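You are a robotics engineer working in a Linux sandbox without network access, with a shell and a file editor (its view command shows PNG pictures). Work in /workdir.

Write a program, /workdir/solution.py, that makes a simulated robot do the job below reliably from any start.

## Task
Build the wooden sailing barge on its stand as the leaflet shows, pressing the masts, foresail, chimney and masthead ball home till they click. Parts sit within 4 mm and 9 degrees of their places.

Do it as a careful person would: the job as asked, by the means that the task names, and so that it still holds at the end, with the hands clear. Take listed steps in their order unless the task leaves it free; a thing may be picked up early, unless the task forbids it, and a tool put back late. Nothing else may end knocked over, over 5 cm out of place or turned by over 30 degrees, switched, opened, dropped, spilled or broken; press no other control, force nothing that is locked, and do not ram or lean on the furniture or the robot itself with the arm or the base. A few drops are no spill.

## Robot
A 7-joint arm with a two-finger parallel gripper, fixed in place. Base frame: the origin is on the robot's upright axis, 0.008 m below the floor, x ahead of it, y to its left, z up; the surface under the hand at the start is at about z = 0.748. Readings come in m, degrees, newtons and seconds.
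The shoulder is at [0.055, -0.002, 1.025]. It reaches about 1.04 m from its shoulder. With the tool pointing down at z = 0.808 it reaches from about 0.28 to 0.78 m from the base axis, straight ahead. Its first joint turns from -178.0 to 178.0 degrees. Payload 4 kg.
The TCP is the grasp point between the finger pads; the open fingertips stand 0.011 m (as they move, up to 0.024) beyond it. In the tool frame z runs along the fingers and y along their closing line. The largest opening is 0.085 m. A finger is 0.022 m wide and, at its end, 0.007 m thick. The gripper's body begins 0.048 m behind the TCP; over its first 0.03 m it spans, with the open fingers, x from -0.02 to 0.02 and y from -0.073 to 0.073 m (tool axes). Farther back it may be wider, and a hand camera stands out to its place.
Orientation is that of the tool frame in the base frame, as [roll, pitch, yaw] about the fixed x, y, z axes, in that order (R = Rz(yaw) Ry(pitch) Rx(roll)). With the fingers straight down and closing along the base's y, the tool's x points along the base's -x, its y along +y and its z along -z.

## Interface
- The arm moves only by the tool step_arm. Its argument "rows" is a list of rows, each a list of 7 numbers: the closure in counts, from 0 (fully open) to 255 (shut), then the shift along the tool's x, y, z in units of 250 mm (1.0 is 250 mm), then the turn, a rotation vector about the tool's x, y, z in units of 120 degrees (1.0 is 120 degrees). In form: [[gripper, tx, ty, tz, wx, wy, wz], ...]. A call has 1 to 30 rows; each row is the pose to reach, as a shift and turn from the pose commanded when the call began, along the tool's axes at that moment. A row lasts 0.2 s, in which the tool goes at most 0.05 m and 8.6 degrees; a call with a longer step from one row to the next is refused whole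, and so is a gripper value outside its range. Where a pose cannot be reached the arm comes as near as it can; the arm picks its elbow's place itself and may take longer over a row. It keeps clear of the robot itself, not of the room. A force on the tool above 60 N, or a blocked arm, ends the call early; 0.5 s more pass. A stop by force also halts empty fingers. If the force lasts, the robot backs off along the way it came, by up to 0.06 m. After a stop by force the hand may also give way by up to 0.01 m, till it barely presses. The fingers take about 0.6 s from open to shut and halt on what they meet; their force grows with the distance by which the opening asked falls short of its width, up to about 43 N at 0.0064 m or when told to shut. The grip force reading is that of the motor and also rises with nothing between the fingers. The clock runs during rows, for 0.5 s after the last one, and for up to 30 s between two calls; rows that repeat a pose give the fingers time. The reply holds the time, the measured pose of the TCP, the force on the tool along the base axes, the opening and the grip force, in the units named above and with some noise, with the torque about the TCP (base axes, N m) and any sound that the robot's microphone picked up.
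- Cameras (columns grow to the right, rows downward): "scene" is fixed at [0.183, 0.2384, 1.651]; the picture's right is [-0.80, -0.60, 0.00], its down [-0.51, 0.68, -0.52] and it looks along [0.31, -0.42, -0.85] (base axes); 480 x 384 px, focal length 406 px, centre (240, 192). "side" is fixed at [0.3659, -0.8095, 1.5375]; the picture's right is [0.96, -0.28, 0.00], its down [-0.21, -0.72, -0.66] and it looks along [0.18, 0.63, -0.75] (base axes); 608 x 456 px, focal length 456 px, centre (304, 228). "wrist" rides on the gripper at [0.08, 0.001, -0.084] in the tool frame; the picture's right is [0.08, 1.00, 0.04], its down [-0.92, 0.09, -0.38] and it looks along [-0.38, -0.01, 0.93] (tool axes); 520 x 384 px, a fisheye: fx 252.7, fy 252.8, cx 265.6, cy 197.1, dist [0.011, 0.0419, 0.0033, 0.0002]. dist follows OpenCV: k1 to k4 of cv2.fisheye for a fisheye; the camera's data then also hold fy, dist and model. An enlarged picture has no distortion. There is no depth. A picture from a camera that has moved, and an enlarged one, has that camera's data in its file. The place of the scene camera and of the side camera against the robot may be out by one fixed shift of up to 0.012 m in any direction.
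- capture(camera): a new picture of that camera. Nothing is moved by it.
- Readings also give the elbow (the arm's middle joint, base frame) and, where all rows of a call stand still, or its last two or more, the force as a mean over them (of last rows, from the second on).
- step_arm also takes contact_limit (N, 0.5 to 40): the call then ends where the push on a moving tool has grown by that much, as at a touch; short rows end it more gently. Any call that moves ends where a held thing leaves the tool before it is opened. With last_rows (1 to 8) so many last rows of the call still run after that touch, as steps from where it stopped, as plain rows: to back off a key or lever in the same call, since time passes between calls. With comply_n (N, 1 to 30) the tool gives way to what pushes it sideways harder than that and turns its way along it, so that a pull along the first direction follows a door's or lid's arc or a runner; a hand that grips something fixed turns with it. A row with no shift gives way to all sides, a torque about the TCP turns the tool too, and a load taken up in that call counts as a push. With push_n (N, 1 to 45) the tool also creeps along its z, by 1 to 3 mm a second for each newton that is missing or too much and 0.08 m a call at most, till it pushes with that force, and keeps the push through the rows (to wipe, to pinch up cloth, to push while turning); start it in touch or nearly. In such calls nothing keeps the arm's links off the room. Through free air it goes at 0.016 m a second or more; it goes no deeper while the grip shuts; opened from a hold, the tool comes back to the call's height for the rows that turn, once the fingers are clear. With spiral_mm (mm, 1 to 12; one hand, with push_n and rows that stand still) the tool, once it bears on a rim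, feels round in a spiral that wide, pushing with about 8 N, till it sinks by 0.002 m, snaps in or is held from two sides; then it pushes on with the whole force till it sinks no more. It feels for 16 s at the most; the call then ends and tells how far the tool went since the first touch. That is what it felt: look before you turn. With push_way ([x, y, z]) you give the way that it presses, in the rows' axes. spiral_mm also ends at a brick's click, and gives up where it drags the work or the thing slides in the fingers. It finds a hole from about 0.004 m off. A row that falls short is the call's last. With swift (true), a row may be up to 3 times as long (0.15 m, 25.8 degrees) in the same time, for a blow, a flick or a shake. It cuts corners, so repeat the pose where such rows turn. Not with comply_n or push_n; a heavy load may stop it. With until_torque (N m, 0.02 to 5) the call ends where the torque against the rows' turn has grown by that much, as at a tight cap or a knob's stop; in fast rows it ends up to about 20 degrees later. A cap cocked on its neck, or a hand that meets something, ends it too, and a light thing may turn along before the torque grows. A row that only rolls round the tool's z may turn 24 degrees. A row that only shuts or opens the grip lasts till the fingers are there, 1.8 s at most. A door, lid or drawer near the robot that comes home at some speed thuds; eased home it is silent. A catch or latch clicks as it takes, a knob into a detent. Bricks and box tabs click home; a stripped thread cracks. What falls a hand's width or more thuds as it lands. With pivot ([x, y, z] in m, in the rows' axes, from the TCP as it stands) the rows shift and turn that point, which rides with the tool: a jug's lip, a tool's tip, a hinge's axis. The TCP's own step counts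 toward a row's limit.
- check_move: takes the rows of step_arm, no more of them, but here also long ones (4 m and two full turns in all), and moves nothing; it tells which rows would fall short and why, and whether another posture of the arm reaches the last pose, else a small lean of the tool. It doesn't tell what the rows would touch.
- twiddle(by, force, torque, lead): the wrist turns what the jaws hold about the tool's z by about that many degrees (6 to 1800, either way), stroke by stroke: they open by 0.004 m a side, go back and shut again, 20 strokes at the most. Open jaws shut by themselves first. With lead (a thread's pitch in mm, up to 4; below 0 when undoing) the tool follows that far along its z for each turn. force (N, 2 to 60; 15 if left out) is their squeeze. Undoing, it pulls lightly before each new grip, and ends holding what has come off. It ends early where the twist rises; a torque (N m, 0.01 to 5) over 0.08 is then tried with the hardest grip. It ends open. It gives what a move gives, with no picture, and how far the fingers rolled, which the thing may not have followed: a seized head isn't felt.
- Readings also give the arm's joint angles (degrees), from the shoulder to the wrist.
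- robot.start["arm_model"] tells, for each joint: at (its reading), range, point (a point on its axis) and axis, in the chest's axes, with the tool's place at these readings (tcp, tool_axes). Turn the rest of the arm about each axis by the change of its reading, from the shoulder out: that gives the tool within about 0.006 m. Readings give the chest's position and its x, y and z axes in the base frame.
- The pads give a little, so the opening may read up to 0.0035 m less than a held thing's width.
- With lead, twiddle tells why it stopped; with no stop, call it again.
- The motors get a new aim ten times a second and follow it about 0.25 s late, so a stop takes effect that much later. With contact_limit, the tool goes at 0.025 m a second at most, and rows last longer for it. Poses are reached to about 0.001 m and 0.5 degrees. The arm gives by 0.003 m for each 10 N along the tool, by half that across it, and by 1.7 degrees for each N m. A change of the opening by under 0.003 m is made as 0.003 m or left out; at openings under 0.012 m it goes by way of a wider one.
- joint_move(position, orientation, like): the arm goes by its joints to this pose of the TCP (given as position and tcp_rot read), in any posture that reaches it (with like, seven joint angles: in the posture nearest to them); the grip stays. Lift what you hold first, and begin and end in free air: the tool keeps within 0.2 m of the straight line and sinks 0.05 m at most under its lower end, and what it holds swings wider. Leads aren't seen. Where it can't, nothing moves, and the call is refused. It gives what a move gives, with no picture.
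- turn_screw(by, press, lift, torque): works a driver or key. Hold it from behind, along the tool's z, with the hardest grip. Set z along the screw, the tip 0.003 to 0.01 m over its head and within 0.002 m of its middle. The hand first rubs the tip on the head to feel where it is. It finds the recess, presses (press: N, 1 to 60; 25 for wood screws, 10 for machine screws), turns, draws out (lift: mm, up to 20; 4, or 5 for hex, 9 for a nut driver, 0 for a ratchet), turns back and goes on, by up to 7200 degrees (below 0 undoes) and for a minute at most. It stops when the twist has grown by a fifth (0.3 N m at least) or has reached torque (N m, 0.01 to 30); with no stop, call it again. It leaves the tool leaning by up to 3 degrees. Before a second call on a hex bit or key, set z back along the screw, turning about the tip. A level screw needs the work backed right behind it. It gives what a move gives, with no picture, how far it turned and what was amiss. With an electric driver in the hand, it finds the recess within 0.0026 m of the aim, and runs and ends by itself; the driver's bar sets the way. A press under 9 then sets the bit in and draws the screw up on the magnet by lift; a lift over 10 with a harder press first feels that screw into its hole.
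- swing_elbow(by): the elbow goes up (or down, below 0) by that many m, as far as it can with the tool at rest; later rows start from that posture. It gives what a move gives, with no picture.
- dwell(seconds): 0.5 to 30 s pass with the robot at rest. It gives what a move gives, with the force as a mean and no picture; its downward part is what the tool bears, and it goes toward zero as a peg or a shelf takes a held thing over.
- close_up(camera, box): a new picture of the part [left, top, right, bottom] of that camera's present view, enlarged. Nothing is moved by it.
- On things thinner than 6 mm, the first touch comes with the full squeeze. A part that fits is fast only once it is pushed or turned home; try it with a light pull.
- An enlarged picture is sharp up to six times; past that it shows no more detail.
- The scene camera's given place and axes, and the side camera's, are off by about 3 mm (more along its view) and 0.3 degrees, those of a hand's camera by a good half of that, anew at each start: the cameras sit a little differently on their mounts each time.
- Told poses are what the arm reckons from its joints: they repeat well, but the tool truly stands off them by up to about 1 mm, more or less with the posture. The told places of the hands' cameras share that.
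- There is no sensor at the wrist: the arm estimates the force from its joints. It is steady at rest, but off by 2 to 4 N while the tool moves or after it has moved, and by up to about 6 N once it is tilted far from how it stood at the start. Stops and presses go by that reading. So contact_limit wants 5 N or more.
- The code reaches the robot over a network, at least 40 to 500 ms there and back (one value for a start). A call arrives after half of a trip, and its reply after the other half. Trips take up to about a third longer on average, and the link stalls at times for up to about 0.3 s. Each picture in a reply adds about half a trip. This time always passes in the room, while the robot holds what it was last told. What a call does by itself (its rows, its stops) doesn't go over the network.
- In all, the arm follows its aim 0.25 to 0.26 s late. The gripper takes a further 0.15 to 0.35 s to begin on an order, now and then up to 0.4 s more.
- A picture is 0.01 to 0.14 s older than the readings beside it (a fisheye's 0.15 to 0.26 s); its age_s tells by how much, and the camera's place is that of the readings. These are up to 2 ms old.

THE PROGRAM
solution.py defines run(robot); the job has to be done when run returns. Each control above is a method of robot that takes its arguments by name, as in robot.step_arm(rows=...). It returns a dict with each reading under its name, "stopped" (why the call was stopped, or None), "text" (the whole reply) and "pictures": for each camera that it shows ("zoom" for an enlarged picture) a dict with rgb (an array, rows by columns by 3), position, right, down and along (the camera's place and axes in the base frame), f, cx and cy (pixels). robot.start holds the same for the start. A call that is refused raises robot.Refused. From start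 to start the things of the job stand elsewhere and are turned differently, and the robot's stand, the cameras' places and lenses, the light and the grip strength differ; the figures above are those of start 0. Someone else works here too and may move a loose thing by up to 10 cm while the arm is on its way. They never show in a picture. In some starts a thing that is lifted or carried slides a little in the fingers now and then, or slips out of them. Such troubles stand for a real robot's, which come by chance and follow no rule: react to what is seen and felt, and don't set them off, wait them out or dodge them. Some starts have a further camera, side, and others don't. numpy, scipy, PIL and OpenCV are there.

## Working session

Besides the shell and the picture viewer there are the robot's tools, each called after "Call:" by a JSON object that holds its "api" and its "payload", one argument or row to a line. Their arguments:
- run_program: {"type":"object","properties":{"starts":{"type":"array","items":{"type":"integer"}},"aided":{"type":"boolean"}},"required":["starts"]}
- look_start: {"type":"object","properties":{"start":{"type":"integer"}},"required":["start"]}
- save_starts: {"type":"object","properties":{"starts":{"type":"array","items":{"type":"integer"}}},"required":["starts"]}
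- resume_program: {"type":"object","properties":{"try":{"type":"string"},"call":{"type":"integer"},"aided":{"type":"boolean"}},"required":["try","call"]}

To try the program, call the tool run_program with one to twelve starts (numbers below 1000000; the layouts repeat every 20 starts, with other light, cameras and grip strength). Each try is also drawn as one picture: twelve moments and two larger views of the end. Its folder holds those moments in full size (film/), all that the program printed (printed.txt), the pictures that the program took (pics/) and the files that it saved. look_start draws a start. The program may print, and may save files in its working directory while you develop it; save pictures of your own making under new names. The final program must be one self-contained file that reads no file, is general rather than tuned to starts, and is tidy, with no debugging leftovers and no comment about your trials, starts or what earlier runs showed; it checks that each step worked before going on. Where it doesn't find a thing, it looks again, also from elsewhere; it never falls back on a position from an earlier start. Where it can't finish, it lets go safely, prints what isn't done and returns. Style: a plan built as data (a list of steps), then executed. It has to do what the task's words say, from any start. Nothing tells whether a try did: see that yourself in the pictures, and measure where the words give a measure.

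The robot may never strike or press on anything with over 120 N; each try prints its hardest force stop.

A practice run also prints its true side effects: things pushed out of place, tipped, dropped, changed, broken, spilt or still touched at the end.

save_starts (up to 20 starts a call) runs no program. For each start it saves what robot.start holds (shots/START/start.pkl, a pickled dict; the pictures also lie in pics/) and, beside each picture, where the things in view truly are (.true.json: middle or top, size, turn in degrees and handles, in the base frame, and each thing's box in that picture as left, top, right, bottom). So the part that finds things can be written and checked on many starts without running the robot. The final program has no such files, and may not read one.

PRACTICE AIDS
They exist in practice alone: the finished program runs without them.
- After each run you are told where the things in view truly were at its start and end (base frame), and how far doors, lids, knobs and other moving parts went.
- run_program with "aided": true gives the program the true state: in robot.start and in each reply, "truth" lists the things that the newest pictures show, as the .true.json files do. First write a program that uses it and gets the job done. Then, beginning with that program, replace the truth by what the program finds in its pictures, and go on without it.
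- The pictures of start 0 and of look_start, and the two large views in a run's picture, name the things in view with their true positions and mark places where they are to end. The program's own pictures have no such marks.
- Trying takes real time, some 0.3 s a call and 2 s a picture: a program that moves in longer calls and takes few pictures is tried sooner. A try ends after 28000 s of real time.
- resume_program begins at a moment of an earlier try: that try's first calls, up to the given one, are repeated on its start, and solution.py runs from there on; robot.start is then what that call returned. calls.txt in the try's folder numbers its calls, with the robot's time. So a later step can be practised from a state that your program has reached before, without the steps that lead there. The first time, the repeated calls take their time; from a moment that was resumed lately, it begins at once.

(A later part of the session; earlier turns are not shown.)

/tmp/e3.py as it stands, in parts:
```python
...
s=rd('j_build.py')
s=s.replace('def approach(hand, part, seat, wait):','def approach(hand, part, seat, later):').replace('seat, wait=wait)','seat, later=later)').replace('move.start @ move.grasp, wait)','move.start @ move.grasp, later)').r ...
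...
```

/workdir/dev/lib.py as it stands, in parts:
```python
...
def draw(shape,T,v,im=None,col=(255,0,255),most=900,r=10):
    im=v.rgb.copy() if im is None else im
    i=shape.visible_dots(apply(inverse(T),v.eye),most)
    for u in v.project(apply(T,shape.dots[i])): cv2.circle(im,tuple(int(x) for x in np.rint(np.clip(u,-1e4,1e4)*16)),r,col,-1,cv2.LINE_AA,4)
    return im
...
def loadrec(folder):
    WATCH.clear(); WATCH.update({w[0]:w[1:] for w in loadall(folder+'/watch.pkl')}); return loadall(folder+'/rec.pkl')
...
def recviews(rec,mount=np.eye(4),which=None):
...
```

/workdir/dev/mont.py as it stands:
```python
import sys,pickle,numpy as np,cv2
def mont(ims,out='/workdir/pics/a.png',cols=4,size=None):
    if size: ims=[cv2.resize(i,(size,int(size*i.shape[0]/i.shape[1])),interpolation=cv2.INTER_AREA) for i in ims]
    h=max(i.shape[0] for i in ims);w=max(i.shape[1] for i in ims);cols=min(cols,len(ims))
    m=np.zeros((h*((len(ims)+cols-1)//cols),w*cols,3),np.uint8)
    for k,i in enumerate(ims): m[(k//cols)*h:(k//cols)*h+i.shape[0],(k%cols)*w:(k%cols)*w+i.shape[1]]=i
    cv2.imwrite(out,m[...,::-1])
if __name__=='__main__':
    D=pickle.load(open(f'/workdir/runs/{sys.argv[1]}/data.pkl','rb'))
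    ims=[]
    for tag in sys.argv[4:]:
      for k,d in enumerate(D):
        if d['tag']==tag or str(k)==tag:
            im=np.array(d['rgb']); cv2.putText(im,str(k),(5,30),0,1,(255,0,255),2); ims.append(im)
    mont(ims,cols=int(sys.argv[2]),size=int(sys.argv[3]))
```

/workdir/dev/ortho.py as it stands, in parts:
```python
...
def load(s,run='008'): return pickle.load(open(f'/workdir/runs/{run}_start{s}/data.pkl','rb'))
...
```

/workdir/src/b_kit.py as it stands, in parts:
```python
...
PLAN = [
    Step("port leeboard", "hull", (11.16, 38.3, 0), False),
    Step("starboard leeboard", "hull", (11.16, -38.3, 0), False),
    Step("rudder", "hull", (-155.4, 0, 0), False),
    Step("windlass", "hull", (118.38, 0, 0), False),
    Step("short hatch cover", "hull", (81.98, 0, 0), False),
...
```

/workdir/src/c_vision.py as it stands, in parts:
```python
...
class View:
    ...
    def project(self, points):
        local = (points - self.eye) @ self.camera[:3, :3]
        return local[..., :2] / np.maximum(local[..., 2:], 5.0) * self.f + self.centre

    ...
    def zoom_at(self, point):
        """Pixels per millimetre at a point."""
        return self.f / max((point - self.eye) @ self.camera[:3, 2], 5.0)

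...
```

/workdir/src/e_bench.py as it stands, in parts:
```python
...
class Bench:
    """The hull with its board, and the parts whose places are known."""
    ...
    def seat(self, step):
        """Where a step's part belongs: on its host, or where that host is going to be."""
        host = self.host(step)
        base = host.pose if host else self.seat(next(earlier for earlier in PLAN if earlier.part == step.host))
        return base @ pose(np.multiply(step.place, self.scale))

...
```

View /workdir/runs/035_start105/film.png

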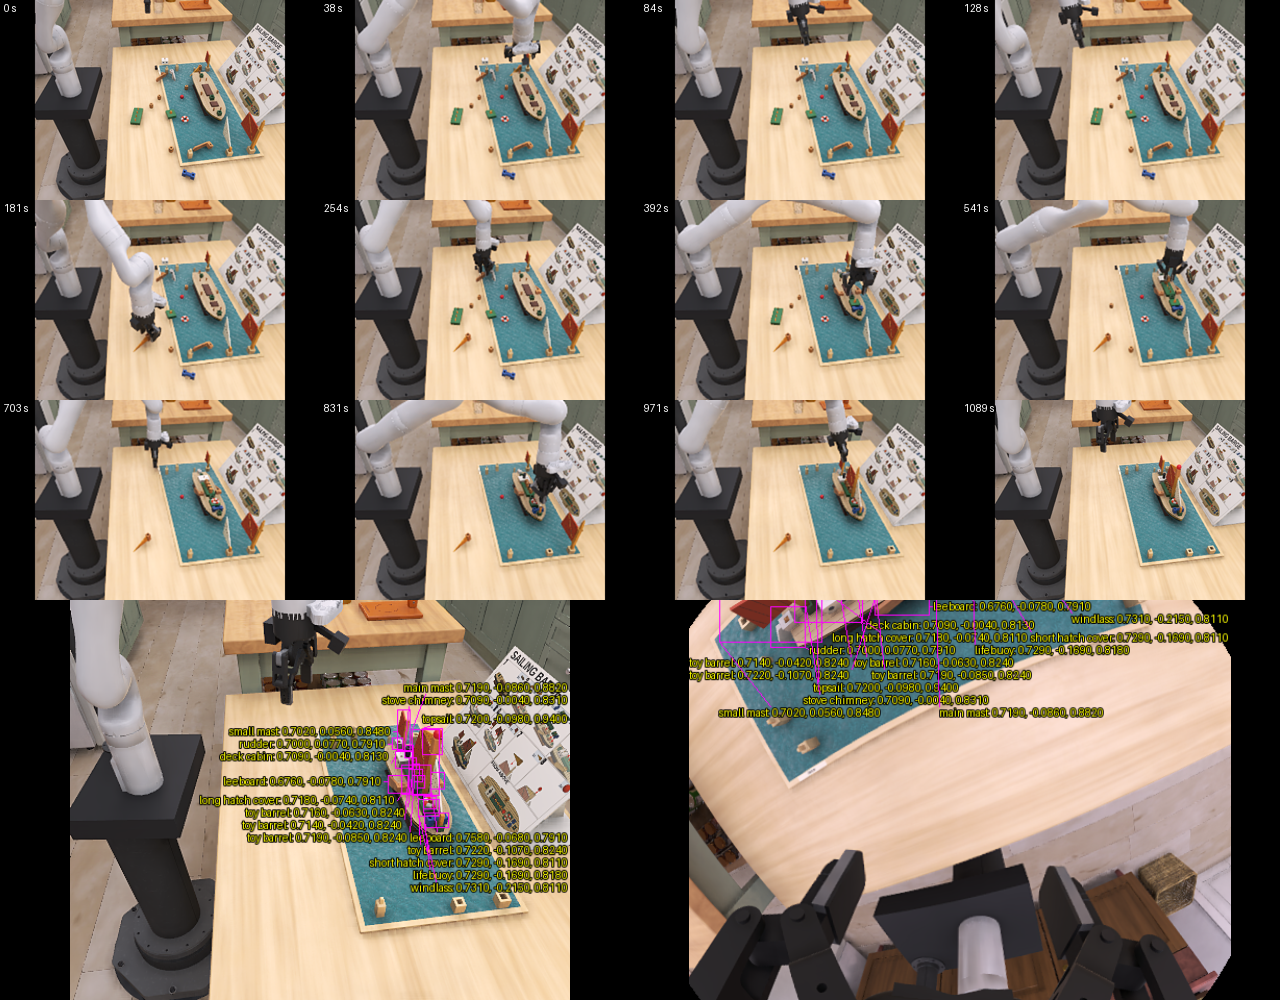

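```bash
cd /workdir && cat dev/show.py; grep -n "STEP\|inspect\|astray\|refind" runs/035_start105/log.txt | cut -c1-140 | tail -32; ls runs/035_start105/pics | wc -l; ls runs/035_start105/pics | tail -5
```

```text
# show.py run from to [cols] [size]  : overlays of SHOW records with call numbers in range
exec(open('/workdir/dev/lib.py').read())
d='/workdir/runs/'+sys.argv[1]; T,k,m=pickle.load(open(d+'/cal.pkl','rb')); b=Bench(T,k); rec=loadrec(d)
S=[]; f=open(d+'/show.pkl','rb')
while True:
    try: S.append(pickle.load(f))
    except Exception: break
a,e=int(sys.argv[2]),int(sys.argv[3]); V=recviews(rec,m,range(a,e+1)); ims=[]
for n,v in V.items():
    im=v.rgb.copy(); t=str(n)
    for tag,no,vs,name,P,score,parts in S:
        if vs[0]==n or (tag=='hold' and n in vs): draw(b.shapes[name],P,v,im,most=300,r=14); t+=' %s %.2f'%(tag[:5],score)
    cv2.putText(im,t,(4,26),0,.9,(0,0,0),5); cv2.putText(im,t,(4,26),0,.9,(255,255,255),2); ims.append(im)
mont(ims,cols=int(sys.argv[4]) if len(sys.argv)>4 else 4,size=int(sys.argv[5]) if len(sys.argv)>5 else 330)
343:STEP deck cabin
382:inspect deck cabin 1 0.90 [ 0.01 -0.43  0.39] [ 0.6  -0.36  0.34]
383:STEP barrel
423:inspect barrel 1 0.95 [0.21 0.16 0.1 ] [ 0.11 -0.83 -1.23]
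424:STEP barrel
464:inspect barrel 1 0.93 [ 0.03 -0.22 -0.26] [-0.32 -0.25 -0.57]
465:STEP barrel
505:inspect barrel 1 0.95 [0.37 0.09 0.82] [ 0.08 -0.85 -1.17]
506:STEP barrel
547:inspect barrel 1 0.95 [ 0.2  -0.16  0.3 ] [ 0.22 -0.86 -0.98]
548:STEP lifebuoy
588:inspect lifebuoy 1 0.93 [-0.12  0.34 -0.52] [-0.23 -1.03  0.55]
589:STEP chimney
656:inspect chimney 1 0.87 [ 0.22 -0.01  0.57] [-0.04 -0.03 -0.63]
657:STEP foresail
701:inspect foresail 1 0.76 [-0.02  0.12  0.36] [ 0.29 -1.83 -0.2 ]
718:inspect foresail 1 0.79 [-0.05  0.19  1.19] [ 0.33 -1.82  0.02]
727:inspect brief 8 True False
732:inspect foresail 1 0.81 [-0.02  0.23 -0.18] [-0.05  0.7   0.21]
733:astray [ 0.06 -0.03  0.  ]
734:STEP main mast
779:inspect main mast 1 0.81 [-0.12  0.01  0.75] [-0.13 -0.07  0.2 ]
780:astray [ 0.32 -1.45  0.  ]
781:STEP small mast
826:inspect small mast 1 0.92 [ 0.06 -0.03  0.18] [-0.05 -0.03  0.43]
827:astray [-1.01 -1.75  0.  ]
828:STEP topsail
870:refind board 0.72 [-0.01 -0.83 -0.  ] 0.09
876:refind hull 0.74 [-0.78  0.33 -0.01] 0.47
877:inspect topsail 1 0.85 [0.03 0.05 2.28] [ 0.64 -0.76 -0.02]
878:STEP masthead ball
920:inspect masthead ball 1 0.93 [-0.03 -0.2  -1.37] [ 0.45 -2.28 -0.87]
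442
636_zoom.png
637_zoom.json
637_zoom.png
645_zoom.json
645_zoom.png
```

```bash
cd /workdir && sed -n 690,735p runs/035_start105/log.txt | cut -c1-170
```

```text
hold foresail [0.93, 0.8] [116, 204] 0.85 slid [0.3  0.23 0.2 ] turned [0.01 0.19 0.03] vs truth 
line_up [-0.09 -0.16 -0.28] 0.20
  #444 step_arm 11 {'contact_limit': 6} t 810.20 [ 726.1 -155.2  895.3] F [-0.7, 1.3, 4.2] op 3.6 j [-6, 57, -16, 52, 46, 76, 80] mean force: [-0.58, 1.2, 3.33]
insert foresail off [0.11 0.5  0.26]
  #445 step_arm 5 {'push_n': 11} t 811.90 [ 726.2 -154.5  894.3] F [-1.9, 2.3, 10.3] op 3.6 j [-6, 57, -16, 52, 47, 75, 79] mean force: [-1.74, 2.14, 8.37]
  #446 step_arm 8 {'push_n': 4} t 814.20 [ 726.  -155.4  895.1] F [0.9, 0.9, 3.8] op 3.6 j [-6, 57, -16, 52, 46, 76, 80] mean force: [-0.09, 1.48, 5.28]
  #447 step_arm 3  t 815.90 [ 725.8 -155.7  893. ] F [0.4, 1.0, 0.4] op 16.0 j [-6, 58, -16, 52, 46, 76, 80] mean force: [0.4, 0.93, 1.41]
  #448 step_arm 6  t 817.80 [ 723.2 -133.3  932.1] F [-0.6, 0.4, 0.1] op 16.0 j [-4, 55, -17, 49, 45, 80, 82] mean force: [-0.59, 0.54, -0.06]
  #449 step_arm 3  t 820.10 [ 723.2 -133.4  931.9] F [-0.6, 0.3, -0.1] op 85.2 j [-4, 55, -17, 49, 45, 80, 82] mean force: [-0.62, 0.42, -0.01]
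  #450 close_up wrist
host hull [0.74 0.67 0.67] [-0.15 -0.25 -0.  ] boat [ 1.37 -0.85  0.  ]
inspect foresail 1 0.76 [-0.02  0.12  0.36] [ 0.29 -1.83 -0.2 ]
point 1.50 [-19. 713. 869.  -8.  -7. -50.] [ 8.  0. 48.] shift [0. 0. 0.]
  #451 step_arm 5  t 822.60 [ 722.8 -125.7  944.9] F [0.1, 0.9, 1.2] op 85.2 j [-3, 55, -17, 48, 44, 82, 82] mean force: [-0.02, 1.15, 0.61]
  #452 step_arm 3  t 824.70 [ 722.8 -125.6  944.9] F [0.1, 0.8, 1.2] op 0.0 j [-3, 55, -17, 48, 44, 82, 82] mean force: [0.07, 0.89, 1.21]
  #453 step_arm 28  t 831.10 [ 731.6 -230.3  893.1] F [1.4, 0.5, -0.6] op 0.0 j [-17, 60, -4, 37, 12, 77, -56] mean force: [1.04, 0.43, -0.85]
  #454 step_arm 11 {'contact_limit': 6} t 834.00 [ 734.2 -233.9  867. ] F [0.4, -1.5, -0.2] op 0.0 j [-17, 62, -4, 38, 12, 74, -56] mean force: [0.54, -1.41, -0.22]
  #455 step_arm 4 {'contact_limit': 6} t 835.50 [ 734.  -234.1  866.5] F [0.3, -0.5, 2.8] op 0.0 j [-17, 61, -4, 39, 12, 74, -56] mean force: [0.38, -0.48, 2.82]
  #456 step_arm 5 {'push_n': 11} t 837.20 [ 735.5 -234.1  866.3] F [-0.6, 0.5, 11.1] op 0.0 j [-17, 61, -4, 39, 12, 73, -56] mean force: [-0.34, 0.54, 8.83]
  #457 step_arm 15 {'push_n': 15} t 840.90 [ 735.8 -235.5  866. ] F [-1.1, -0.5, 14.5] op 0.0 j [-17, 61, -4, 39, 12, 73, -56] mean force: [-1.13, -0.44, 14.63]
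  #458 step_arm 15 {'push_n': 20} t 844.60 [ 736.  -236.8  864.2] F [-1.6, -2.5, 20.2] op 0.0 j [-17, 61, -4, 40, 12, 72, -56] mean force: [-1.68, -2.48, 20.28]
  #459 step_arm 15 {'push_n': 25} t 848.30 [ 736.1 -238.   863.4] F [-1.5, -5.1, 24.0] op 0.0 j [-17, 61, -3, 41, 12, 71, -57] mean force: [-1.53, -5.1, 24.15]
  #460 step_arm 15 {'push_n': 31} t 852.00 [ 736.4 -241.1  861.1] F [-1.9, -10.2, 31.0] op 0.0 j [-17, 61, -3, 42, 12, 70, -57] mean force: [-2.16, -10.1, 30.92]
  #461 step_arm 8 {'push_n': 4} t 854.30 [ 734.  -232.   866.6] F [-0.8, -1.3, 4.6] op 0.0 j [-16, 61, -3, 39, 12, 74, -56] mean force: [-0.13, -1.95, 7.47]
  #462 step_arm 6  t 856.20 [ 733.1 -230.9  886.9] F [-0.3, 0.2, 0.0] op 0.0 j [-16, 60, -3, 37, 11, 77, -56] mean force: [-0.23, 0.21, -0.11]
  #463 step_arm 3  t 858.30 [ 733.  -230.9  886.7] F [-0.2, 0.2, -0.1] op 85.2 j [-16, 60, -3, 37, 11, 77, -56] mean force: [-0.23, 0.21, -0.09]
  #464 close_up wrist
host hull [0.75 0.67 0.66] [0.86 1.19 0.  ] boat [ 0.27  0.15 -0.  ]
inspect foresail 1 0.79 [-0.05  0.19  1.19] [ 0.33 -1.82  0.02]
point 1.52 [-19. 713. 869.  -8.  -7. -50.] [ 8.  0. 48.] shift [0. 0. 0.]
  #465 step_arm 5  t 860.70 [ 732.9 -230.7  892.1] F [-1.5, -0.4, 0.3] op 85.2 j [-16, 60, -3, 36, 11, 77, -56] mean force: [-1.1, -0.21, 0.26]
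  #466 step_arm 3  t 862.80 [ 733.  -230.6  892.2] F [-1.5, -0.3, 0.2] op 0.0 j [-16, 60, -3, 36, 11, 77, -56] mean force: [-1.49, -0.32, 0.23]
  #467 step_arm 5  t 864.50 [ 732.8 -228.8  893.3] F [-0.8, 0.3, -0.6] op 0.0 j [-16, 60, -3, 37, 11, 78, -56] mean force: [-0.88, 0.24, -0.55]
  #468 step_arm 11 {'contact_limit': 6} t 867.40 [ 734.4 -232.7  867.6] F [-0.6, 0.4, 1.0] op 0.0 j [-16, 62, -3, 38, 11, 74, -56] mean force: [-0.45, 0.42, 0.9]
  #469 step_arm 4 {'contact_limit': 6} t 868.90 [ 735.  -232.8  866.5] F [-0.5, 0.1, 4.0] op 0.0 j [-16, 62, -3, 38, 11, 74, -56] mean force: [-0.45, 0.07, 3.91]
  #470 step_arm 3  t 870.10 [ 733.9 -232.9  888. ] F [-0.2, -0.2, -0.5] op 0.0 j [-16, 61, -3, 36, 11, 77, -55] mean force: [-0.18, -0.01, 0.2]
  #471 step_arm 6  t 872.00 [ 735.4 -233.1  891.2] F [-0.2, 1.9, 0.5] op 0.0 j [-17, 61, -3, 36, 10, 77, -55] mean force: [-0.16, 1.28, 0.6] heard: snap
inspect brief 8 True False
  #472 step_arm 3  t 873.30 [ 735.3 -233.1  890.7] F [-0.2, 1.9, 0.6] op 0.0 j [-17, 61, -3, 36, 10, 77, -55] mean force: [-0.27, 1.94, 0.5]
  #473 step_arm 3  t 875.40 [ 735.3 -233.1  890.8] F [-0.3, 1.9, 0.5] op 85.2 j [-17, 61, -3, 36, 10, 77, -55] mean force: [-0.27, 1.92, 0.53]
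  #474 close_up wrist
host hull [0.73 0.65 0.65] [-0.11  0.21  0.  ] boat [ 0.04  0.06 -0.  ]
inspect foresail 1 0.81 [-0.02  0.23 -0.18] [-0.05  0.7   0.21]
astray [ 0.06 -0.03  0.  ]
STEP main mast
  #475 step_arm 9  t 878.50 [ 743.4 -266.   947.2] F [0.7, 1.1, -0.5] op 85.2 j [-25, 44, -8, 68, 11, 39, -59] mean force: [0.51, 0.64, -0.31]
```

```bash
cd /workdir && python3 dev/show.py 035_start105 448 500 4 330
```

```text
(no output)
```

View /workdir/pics/a.png

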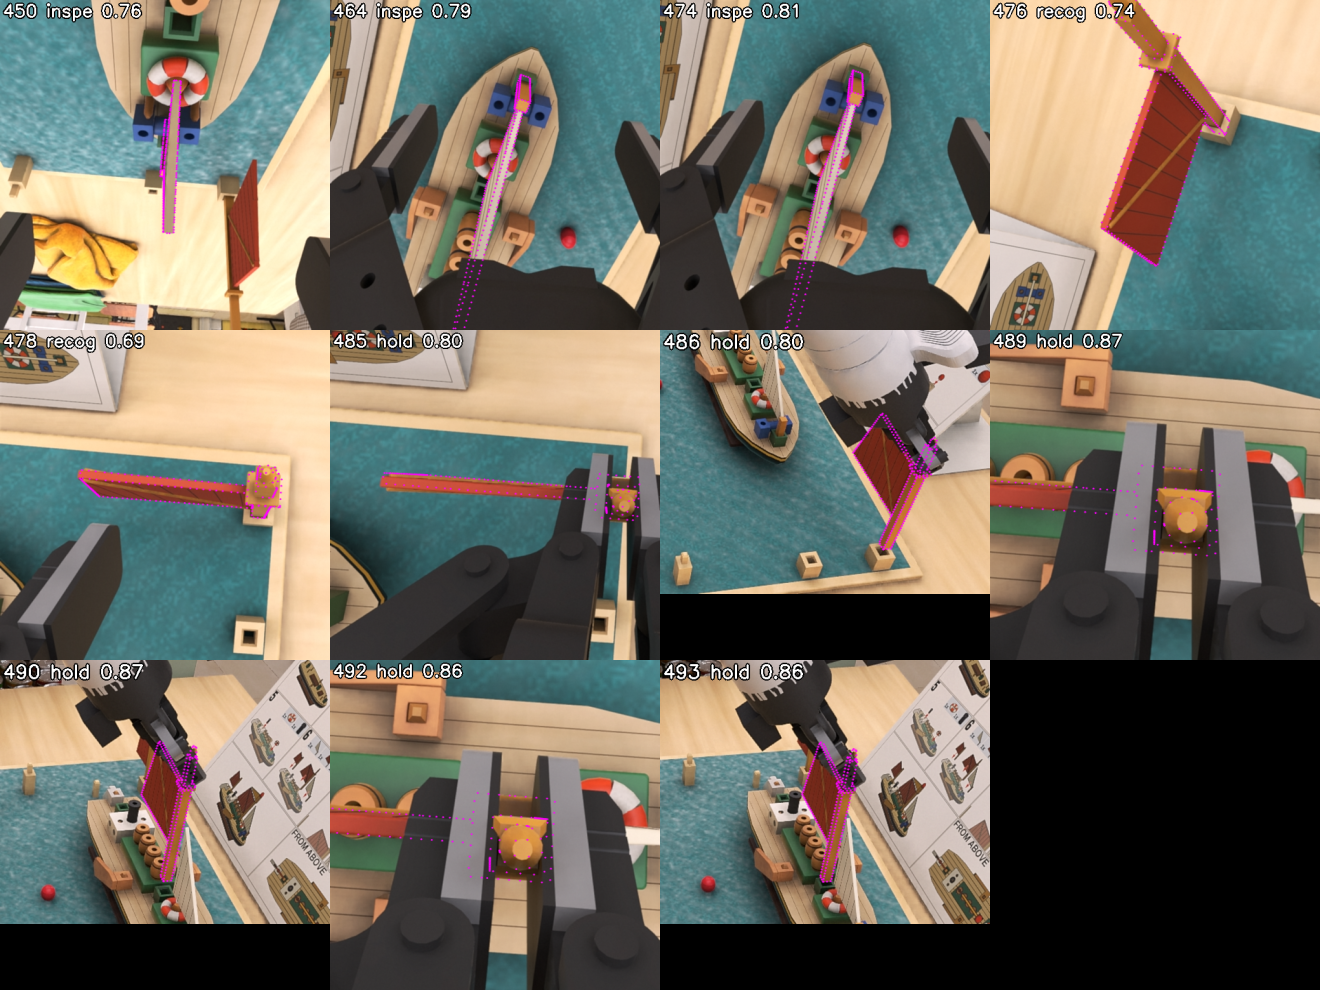

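```bash
cd /workdir && sed -n 243,305p runs/035_start105/log.txt | cut -c1-150 | sed 's/mean force[^]]*]//'
```

```text
line_up [-0.51  0.06 12.72] 0.41
  #175 step_arm 3 {'contact_limit': 8} t 345.80 [ 730.8 -199.4  848.3] F [0.2, -0.6, -0.8] op 43.2 j [-14, 62, -10, 44, 24, 72, 99] mean force: [0.33,
  #176 close_up wrist
  #177 close_up wrist
host hull [0.97 0.89 0.89] [ 0.29 -0.11  0.  ] boat [-0.19 -0.32  0.  ]
  #178 close_up scene
watch [ 0.19 -0.1  -0.12]
hold windlass [0.89, 0.68] [149, 148] 0.83 slid [-0.02 -0.02  0.04] turned [0.13 0.05 0.07] vs truth 
line_up [-0.47 -0.68  0.33] 0.34
  #179 step_arm 11 {'contact_limit': 6} t 350.10 [ 731.4 -199.6  825.6] F [-0.5, -0.7, 3.5] op 43.2 j [-14, 63, -9, 45, 24, 70, 98] mean force: [-0.78
insert windlass off [ 0.26 -0.43  0.3 ]
  #180 step_arm 3  t 351.80 [ 731.5 -199.7  824. ] F [-0.8, 0.3, 0.9] op 55.2 j [-14, 63, -9, 46, 24, 69, 98] 
  #181 step_arm 6  t 353.70 [ 729.1 -188.2  868.3] F [1.3, -0.5, -0.9] op 55.2 j [-13, 60, -10, 44, 24, 74, 99] 
  #182 step_arm 3  t 355.60 [ 729.1 -188.2  868.3] F [1.2, -0.5, -0.9] op 85.2 j [-13, 60, -10, 44, 24, 74, 99] 
  #183 close_up wrist
host hull [0.96 0.89 0.89] [-0.09  0.24  0.  ] boat [-0.44 -0.38  0.  ]
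inspect windlass 1 0.91 [ 0.21 -0.31  0.34] [0.3  0.24 0.65]
STEP short hatch cover
  #184 step_arm 10  t 358.80 [ 527.8 -217.1  875.5] F [0.2, 0.0, -0.3] op 85.2 j [-38, 33, -18, 98, 15, 41, 104] 
  #185 close_up wrist
recognise short hatch cover 1 score 0.87 moved [0.16 0.2  0.01] axis 0.0 up [-0.  0.  1.] other 0.58 vs truth 
  #186 step_arm 17  t 363.90 [ 533.8 -183.5  820. ] F [-0.4, 0.6, -0.8] op 85.2 j [-24, 38, 0, 98, -7, 38, 44] 
  #187 close_up wrist
recognise short hatch cover 2 score 0.87 moved [-0.06 -0.02  0.08] axis 0.0 up [0. 0. 1.] other 0.00 vs truth 
take short hatch cover cost 0.30 width 40.92 opening 52.92 polar [-21. 513. 776.   4.  -6.  36.] put [-14. 688. 824.  -7.  -3. -70.] axis [0. 1. 0.] t
  #188 step_arm 3  t 366.70 [ 533.8 -183.5  820. ] F [-0.4, 0.6, -0.9] op 53.2 j [-24, 38, 0, 98, -7, 38, 44] 
  #189 step_arm 3  t 368.00 [ 535.1 -183.5  805.1] F [-0.3, 0.0, 0.5] op 53.2 j [-24, 40, -1, 99, -7, 36, 44] 
  #190 step_arm 12 {'contact_limit': 6} t 371.10 [ 538.9 -182.5  775. ] F [0.2, -0.6, 0.0] op 53.2 j [-24, 43, -1, 99, -7, 32, 44] mean force: [-0.19,
  #191 step_arm 3  t 373.00 [ 539.3 -182.6  775.5] F [0.8, 0.6, 0.5] op 41.2 j [-25, 43, -1, 99, -8, 32, 44] 
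  #192 step_arm 5  t 374.70 [ 539.1 -182.1  787.7] F [-0.3, -0.1, -1.2] op 41.2 j [-25, 42, -1, 99, -7, 34, 44] 
  #193 step_arm 4  t 376.20 [ 539.  -182.2  807.3] F [-0.9, -1.2, -1.6] op 41.2 j [-24, 40, -1, 98, -7, 36, 44] 
  #194 close_up wrist
  #195 close_up scene
watch [0. 0. 0.]
hold short hatch cover [0.85, 0.56] [145, 81] 0.79 slid [-0.24  0.05 -0.19] turned [-0.15 -0.25  0.57] vs truth 
  #196 step_arm 21  t 382.20 [ 727.9 -165.4  849.4] F [0.8, 0.1, -1.4] op 41.2 j [-2, 62, 29, 44, -19, 75, -63] 
  #197 close_up wrist
host hull [0.86 0.79 0.33] [-0.08  0.32  0.  ] boat [-0.78 -0.42  0.  ]
  #198 close_up scene
watch [ 0.48 -0.35 -0.29]
hold short hatch cover [0.89, 0.58] [145, 125] 0.79 slid [-0.26  0.06 -0.11] turned [-0.12  0.31  0.22] vs truth 
line_up [ 0.15  0.07 12.01] 0.78
  #199 step_arm 3 {'contact_limit': 8} t 384.90 [ 727.4 -165.8  836.8] F [-0.5, 1.0, -0.6] op 41.2 j [-2, 63, 29, 44, -20, 74, -63] mean force: [-0.6,
  #200 close_up wrist
host hull [0.94 0.22 0.47] [0.29 0.   0.  ] boat [-0.75 -0.13 -0.  ]
  #201 close_up scene
watch [ 0.21 -0.31 -0.28]
hold short hatch cover [0.91, 0.61] [145, 123] 0.82 slid [-0.27  0.06 -0.19] turned [-0.1  -0.27  0.25] vs truth 
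line_up [-0.04 -0.08  0.21] 0.63
  #202 step_arm 7 {'contact_limit': 6} t 388.20 [ 728.1 -165.1  824.6] F [-0.3, 0.5, 2.6] op 41.2 j [-1, 64, 31, 45, -21, 72, -62] mean force: [-0.93,
insert short hatch cover off [0.17 0.39 0.52]
  #203 step_arm 3  t 389.90 [ 728.1 -165.1  824.6] F [-0.4, 0.3, 2.1] op 53.2 j [-1, 64, 31, 45, -21, 72, -62] 
  #204 step_arm 5  t 391.60 [ 727.6 -159.7  869.2] F [-1.7, 0.7, -0.3] op 53.2 j [-1, 61, 31, 42, -20, 78, -63] 
  #205 step_arm 3  t 393.30 [ 727.6 -159.6  869.2] F [-1.7, 0.7, -0.3] op 85.2 j [-1, 61, 31, 42, -20, 78, -63] 
  #206 close_up wrist
host hull [0.91 0.46 0.51] [ 0.   -0.02  0.  ] boat [-0.72 -0.13 -0.  ]
inspect short hatch cover 1 0.92 [ 0.14 -0.3   0.52] [0.51 0.63 0.35]
STEP long hatch cover
  #207 swing_elbow 0 {'by': 0.3} t 395.00 [ 727.8 -159.6  869.5] F [0.2, -1.4, -0.7] op 85.2 j [-3, 60, 24, 42, -14, 77, -66] out of reach, approached
  #208 step_arm 13  t 398.40 [ 395.  -137.4  884.2] F [-0.7, -0.2, -0.8] op 85.2 j [8, 17, 37, 126, -19, 32, -86] 
  #209 close_up wrist
recognise long hatch cover 1 score 0.90 moved [ 0.07 -0.57  0.02] axis 0.1 up [0. 0. 1.] other 0.44 vs truth 
  #210 swing_elbow 0 {'by': 0.3} t 400.50 [ 395.  -137.3  884.2] F [-0.7, -0.2, -0.8] op 85.2 j [8, 17, 37, 126, -19, 32, -86] out of reach, approache
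```

```bash
cd /workdir && cat > /tmp/w.py <<'EOF'
exec(open('/workdir/dev/lib.py').read())
d='/workdir/runs/'+sys.argv[1]; T,k,m=pickle.load(open(d+'/cal.pkl','rb')); b=Bench(T,k); rec=loadrec(d)
step=[s for s in PLAN if s.part=='windlass'][0]; P=b.seat(step)
V=recviews(rec,m,range(180,452)); ims=[]
for n,v in V.items():
    p=v.project(P[None,:3,3]+9*Z)
    p=p[0] if not isinstance(p,tuple) else p[0][0]
    h,w=v.rgb.shape[:2]
    if 10<p[0]<w-10 and 10<p[1]<h-10:
        im=v.rgb.copy(); draw(b.shapes['windlass'],P,v,im,most=300,r=14)
        r=int(55*v.zoom_at(P[:3,3])); x,y=int(p[0]),int(p[1])
        im=cv2.resize(cv2.copyMakeBorder(im,r,r,r,r,0)[y:y+2*r,x:x+2*r],(330,330))
        cv2.putText(im,str(n),(4,26),0,.9,(0,0,0),5); cv2.putText(im,str(n),(4,26),0,.9,(255,255,255),2); ims.append(im)
mont(ims,cols=6,size=230)
EOF
python3 /tmp/w.py 035_start105
```

```text
(no output)
```

View /workdir/pics/a.png

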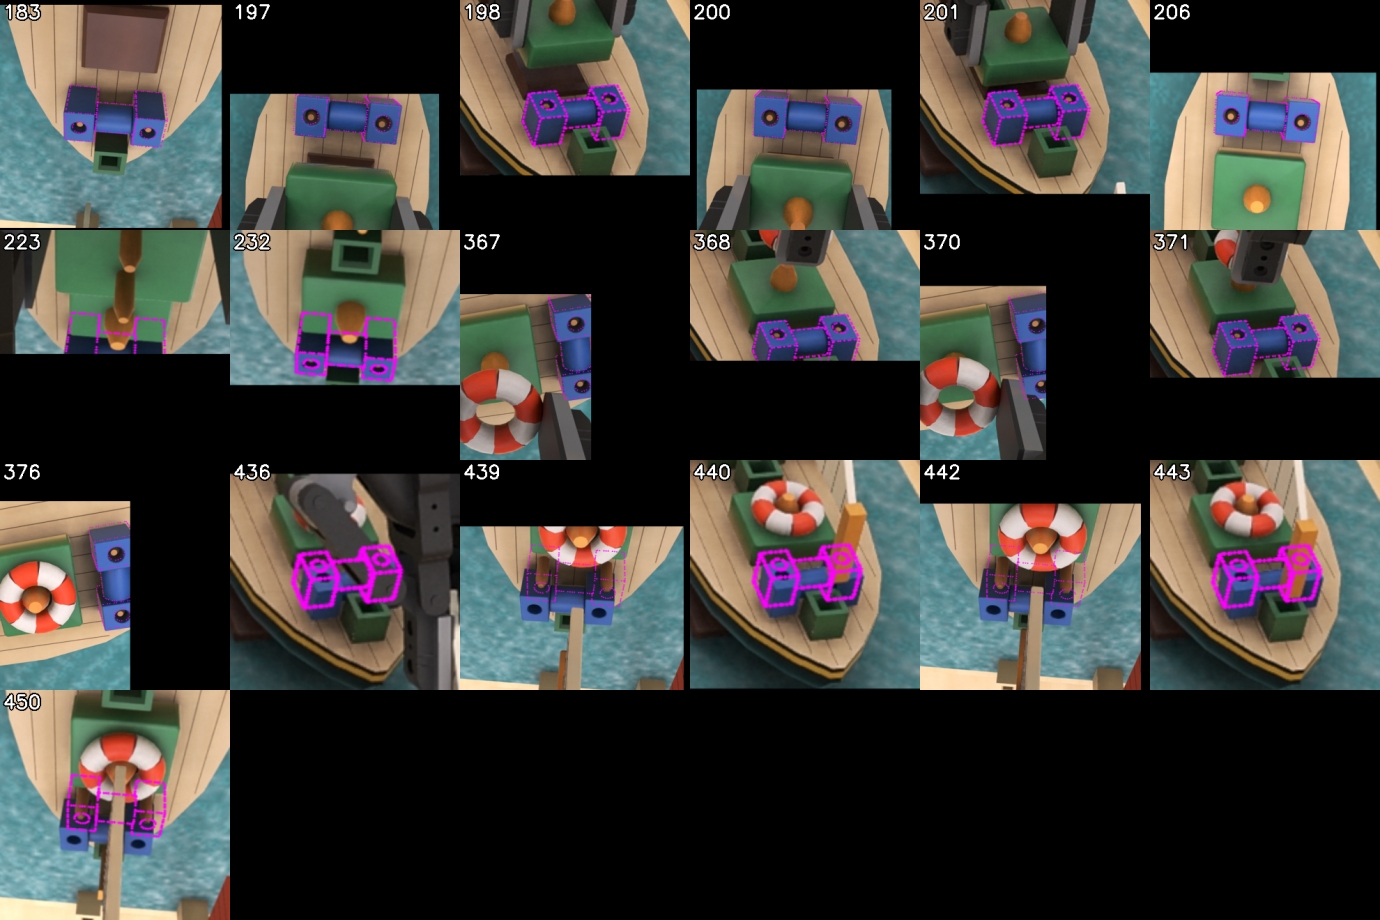

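```bash
cd /workdir && sed -n 586,684p runs/035_start105/log.txt | sed 's/mean force[^]]*]//; s/step_arm//; s/ j \[[^]]*\]//' | cut -c1-150 | grep -v "watch\|close_up"
```

```text
host short hatch cover [0.83 0.72 0.39] [0.06 0.12 0.  ] boat [-0.8  -0.09 -0.  ]
inspect lifebuoy 1 0.93 [-0.12  0.34 -0.52] [-0.23 -1.03  0.55]
STEP chimney
  #377  17  t 680.00 [445.8 127.5 821.4] F [-0.2, -1.1, -1.3] op 84.8 
recognise chimney 1 score 0.87 moved [-0.13 -0.15  0.03] axis 0.8 up [0.96 0.26 0.06] other 0.00 vs truth 
  #379 swing_elbow 0 {'by': 0.3} t 686.40 [446.  127.5 821.6] F [3.5, -0.7, -2.5] op 84.8 out of reach, approached as far as the arm can: row 1
  #380  12  t 689.50 [475.  198.  813.6] F [0.1, -0.2, 1.8] op 84.8 
recognise chimney 2 score 0.85 moved [ 0.   -0.03  0.04] axis 0.1 up [0.96 0.26 0.06] other 0.00 vs truth 
take chimney cost 7.87 width 25.64 opening 37.64 polar [ 25. 459. 769.  -3.   1. -21.] put [  7. 507. 777.  -4.   0.  -7.] axis [0. 0. 1.] tip [-2.  7
  #382  3  t 694.80 [475.  198.  813.6] F [0.1, -0.2, 1.9] op 37.2 
  #383  3  t 696.00 [475.3 196.9 798.2] F [0.0, -0.2, 0.3] op 37.2 
  #384  12 {'contact_limit': 6} t 699.10 [475.1 195.6 768.5] F [0.3, 0.5, 0.0] op 37.2 
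  #385  3  t 701.00 [475.  195.3 768.7] F [-0.2, 0.3, -0.4] op 25.2 
  #386  5  t 702.70 [475.  195.1 780.5] F [1.0, 0.8, -1.2] op 25.2 
  #387  4  t 704.20 [474.8 194.8 800.6] F [0.0, 0.3, -1.7] op 25.2 
hold chimney [0.78, 0.52] [120, 31] 0.77 slid [-0.23  0.14 -0.17] turned [ 0.27 -1.37 -0.09] vs truth 
  #390  9  t 709.40 [563.6  63.9 815.4] F [-0.1, 0.8, -0.5] op 25.2 
  #391  16 {'contact_limit': 6} t 713.20 [563.4  63.5 777.3] F [-0.8, -0.4, 1.0] op 25.2  stopped in row 16: the force on the tool changed by as much 
  #392  3  t 714.90 [563.4  63.5 777.3] F [-0.6, -0.5, 0.7] op 37.6 
  #393  6  t 716.80 [562.1  66.7 822.3] F [0.9, 0.0, -0.6] op 37.6 
  #394  3  t 718.90 [562.1  66.7 822.1] F [0.8, 0.1, -0.6] op 84.8 
  #395  11  t 721.80 [531.6  27.  828.4] F [1.8, -0.4, 1.0] op 84.8 
recognise chimney 1 score 0.84 moved [0.41 0.19 0.04] axis 2.2 up [ 1.   -0.05  0.03] other 0.00 vs truth 
  #397  14  t 726.70 [571.   42.  820.8] F [0.1, 0.7, -0.8] op 84.8 
recognise chimney 2 score 0.81 moved [-0.15  0.27 -0.64] axis 1.4 up [ 1.   -0.    0.05] other 0.00 vs truth 
take chimney cost 3.09 width 16.09 opening 28.09 polar [  6. 514. 776.  12.  -1. -96.] put [  2. 642. 840. -71. -25. -70.] axis [0. 1. 0.] tip [-3.  0
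  #399  3  t 730.20 [571.2  41.9 820.5] F [0.1, 0.0, -0.8] op 28.4 
  #400  3  t 731.50 [570.6  46.5 805.7] F [0.5, -0.6, 0.2] op 28.4 
  #401  13 {'contact_limit': 6} t 734.80 [571.2  53.3 776. ] F [1.2, -0.7, 0.6] op 28.4 
  #402  3  t 736.50 [571.2  53.2 776.1] F [1.2, -0.8, 0.6] op 16.0 
  #403  5  t 738.20 [570.9  53.4 788.3] F [0.9, -0.7, -1.1] op 16.0 
  #404  4  t 739.70 [571.2  53.  808.1] F [0.6, -0.4, -0.9] op 16.0 
hold chimney [0.82, 0.0] [124, 0] 0.82 slid [-0.28  0.2  -0.28] turned [-0.16 -1.4  -0.52] vs truth 
  #407  18  t 744.70 [703.   18.1 868. ] F [-0.6, 1.9, 0.9] op 16.0 
host deck cabin [0.48 0.07 0.73] [ 0.77 -3.66  0.  ] boat [2.99 0.28 0.  ]
hold chimney [0.77, 0.52] [129, 30] 0.76 slid [-0.32  0.15 -0.17] turned [-0.08 -0.39 -0.09] vs truth 
line_up [-0.1   3.09 11.85] 1.09
  #410  3 {'contact_limit': 8} t 747.20 [702.5  14.3 856.6] F [1.1, 1.6, 1.9] op 16.0 
host deck cabin [0.8  0.39 0.05] [-0.19  0.21  0.  ] boat [2.76 0.11 0.  ]
hold chimney [0.78, 0.19] [125, 30] 0.71 slid [-0.31  0.17 -0.2 ] turned [-0.14 -0.63 -0.34] vs truth 
line_up [-0.72 -0.05  0.23] 0.38
  #413  9 {'contact_limit': 6} t 750.80 [703.5  14.3 841.9] F [1.3, 1.6, 2.6] op 16.0  stopped in row 9: the force on the tool changed by as much as w
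insert chimney off [ 0.41 -0.29  2.14]
  #414  5 {'push_n': 11} t 752.50 [703.5  14.5 841.6] F [0.1, 2.0, 10.3] op 16.0 
  #415  15 {'push_n': 15} t 756.20 [703.8  14.4 841.4] F [-0.8, 2.0, 15.2] op 16.0 
  #416  15 {'push_n': 20} t 759.90 [703.6  14.4 841.3] F [0.5, 1.6, 19.2] op 16.0 
  #417  15 {'push_n': 25} t 763.60 [703.6  14.5 839.6] F [-3.5, 2.3, 24.6] op 16.0  heard: snap
  #418  8 {'push_n': 4} t 765.90 [703.6  14.4 840.1] F [1.7, 2.0, 3.9] op 16.0 
  #419  3  t 767.40 [703.7  14.3 838. ] F [0.1, 1.9, 0.5] op 28.4 
  #420  5  t 769.10 [687.5  54.9 848.8] F [0.7, 1.2, 1.6] op 28.4 
  #421  3  t 771.20 [687.5  54.8 848.7] F [0.7, 1.2, 1.6] op 84.8 
host deck cabin [0.96 0.5  0.88] [ 0.73 -1.02  0.  ] boat [3.87 0.74 0.  ]
inspect chimney 1 0.87 [ 0.22 -0.01  0.57] [-0.04 -0.03 -0.63]
STEP foresail
  #423 swing_elbow 0 {'by': 0.3} t 774.80 [687.8  55.3 849.2] F [1.0, 1.0, -0.2] op 84.8 out of reach, approached as far as the arm can: row 1
  #424  15  t 778.60 [ 701.1 -270.9  913.9] F [-0.5, 1.0, -0.7] op 84.8 
recognise foresail 1 score 0.91 moved [-1.2   1.69 -0.5 ] axis 0.9 up [ 0.02 -0.    1.  ] other 0.00 vs truth 
  #426  16  t 783.60 [ 716.9 -280.2  913.2] F [0.9, 1.8, 0.2] op 84.8
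  #427  15  t 787.30 [ 731.4 -286.8  883.8] F [-0.6, -0.8, 1.1] op 84.8 
recognise foresail 2 score 0.80 moved [ 0.39 -0.09 -0.43] axis 0.5 up [0.02 0.   1.  ] other 0.00 vs truth 
take foresail cost 2.48 width 3.58 opening 15.58 polar [-25. 742. 844. -27. -16. 121.] put [-13. 686. 895. -28. -10. 110.] axis [0. 1. 0.] tip [-62.  
  #429  3  t 790.20 [ 731.5 -286.7  884.2] F [-0.6, -0.8, 1.1] op 16.0 
  #430  3  t 791.50 [ 732.3 -294.6  869.7] F [-0.9, 1.2, -0.8] op 16.0 
  #431  12 {'contact_limit': 6} t 794.60 [ 734.3 -309.3  843.9] F [-0.1, 1.1, 2.4] op 16.0 
  #432  3  t 796.30 [ 734.4 -309.2  844.1] F [0.1, 1.0, 2.5] op 3.6 
  #433  5  t 798.00 [ 734.  -309.4  856.4] F [-0.4, 0.5, -0.6] op 3.6 
  #434  4  t 799.50 [ 734.7 -309.1  876.1] F [0.3, 0.1, -1.3] op 3.6 
hold foresail [0.79, 0.86] [115, 203] 0.83 slid [-0.3   0.28 -0.19] turned [-0.12 -0.23 -0.1 ] vs truth 
  #437 swing_elbow 0 {'by': 0.3} t 801.70 [ 734.8 -309.   876.3] F [-0.6, 1.0, 0.3] op 3.6 out of reach, approached as far as the arm can: row 1
  #438  9  t 804.30 [ 727.1 -158.5  929.7] F [1.8, 0.5, 0.2] op 3.6 
host hull [0.57 0.69 0.26] [-1.54  3.2  -0.  ] boat [ 0.47 -0.46  0.  ]
hold foresail [0.91, 0.77] [116, 204] 0.82 slid [0.24 0.22 0.13] turned [0.03 0.35 0.  ] vs truth 
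line_up [ 0.19 -2.6  10.81] 0.63
```

```bash
cd /workdir && cat > /tmp/w2.py <<'EOF'
exec(open('/workdir/dev/lib.py').read())
d='/workdir/runs/035_start105'; ims=[]
for f in ('07_541s','08_703s','09_831s','11_1089s'):
    im=cv2.imread(d+'/film/'+f+'.png')[...,::-1]; h,w=im.shape[:2]; print(h,w)
    x,y=int(w*0.73),int(h*0.53); r=w//12
    ims.append(cv2.resize(im[y-r:y+r,x-r:x+r],(400,400),interpolation=cv2.INTER_CUBIC))
T,k,m=pickle.load(open(d+'/cal.pkl','rb')); rec=loadrec(d)
for n,v in recviews(rec,m,range(405,437)).items():
    im=v.rgb.copy(); cv2.putText(im,str(n),(4,26),0,.9,(0,0,0),5); cv2.putText(im,str(n),(4,26),0,.9,(255,255,255),2); ims.append(im)
mont(ims,cols=4,size=300)
EOF
python3 /tmp/w2.py; grep -n "heard" runs/035_start105/log.txt | sed 's/mean force[^]]*]//; s/step_arm//; s/ j \[[^]]*\]//' | cut -c1-170
```

```text
400 640
400 640
400 640
400 640
649:  #417  15 {'push_n': 25} t 763.60 [703.6  14.5 839.6] F [-3.5, 2.3, 24.6] op 16.0  heard: snap
726:  #471  6  t 872.00 [ 735.4 -233.1  891.2] F [-0.2, 1.9, 0.5] op 0.0  heard: snap
772:  #498  15 {'push_n': 25} t 921.80 [ 716.6 -135.2  950.8] F [-2.8, 1.3, 23.8] op 7.6  heard: snap
819:  #527  15 {'push_n': 31} t 974.20 [700.2  29.2 908.4] F [-2.3, -0.8, 30.1] op 7.6  heard: snap
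913:  #584  5 {'push_n': 11} t 1076.50 [ 725.3 -133.9  985.8] F [-2.9, 1.7, 9.9] op 17.2  heard: snap
```

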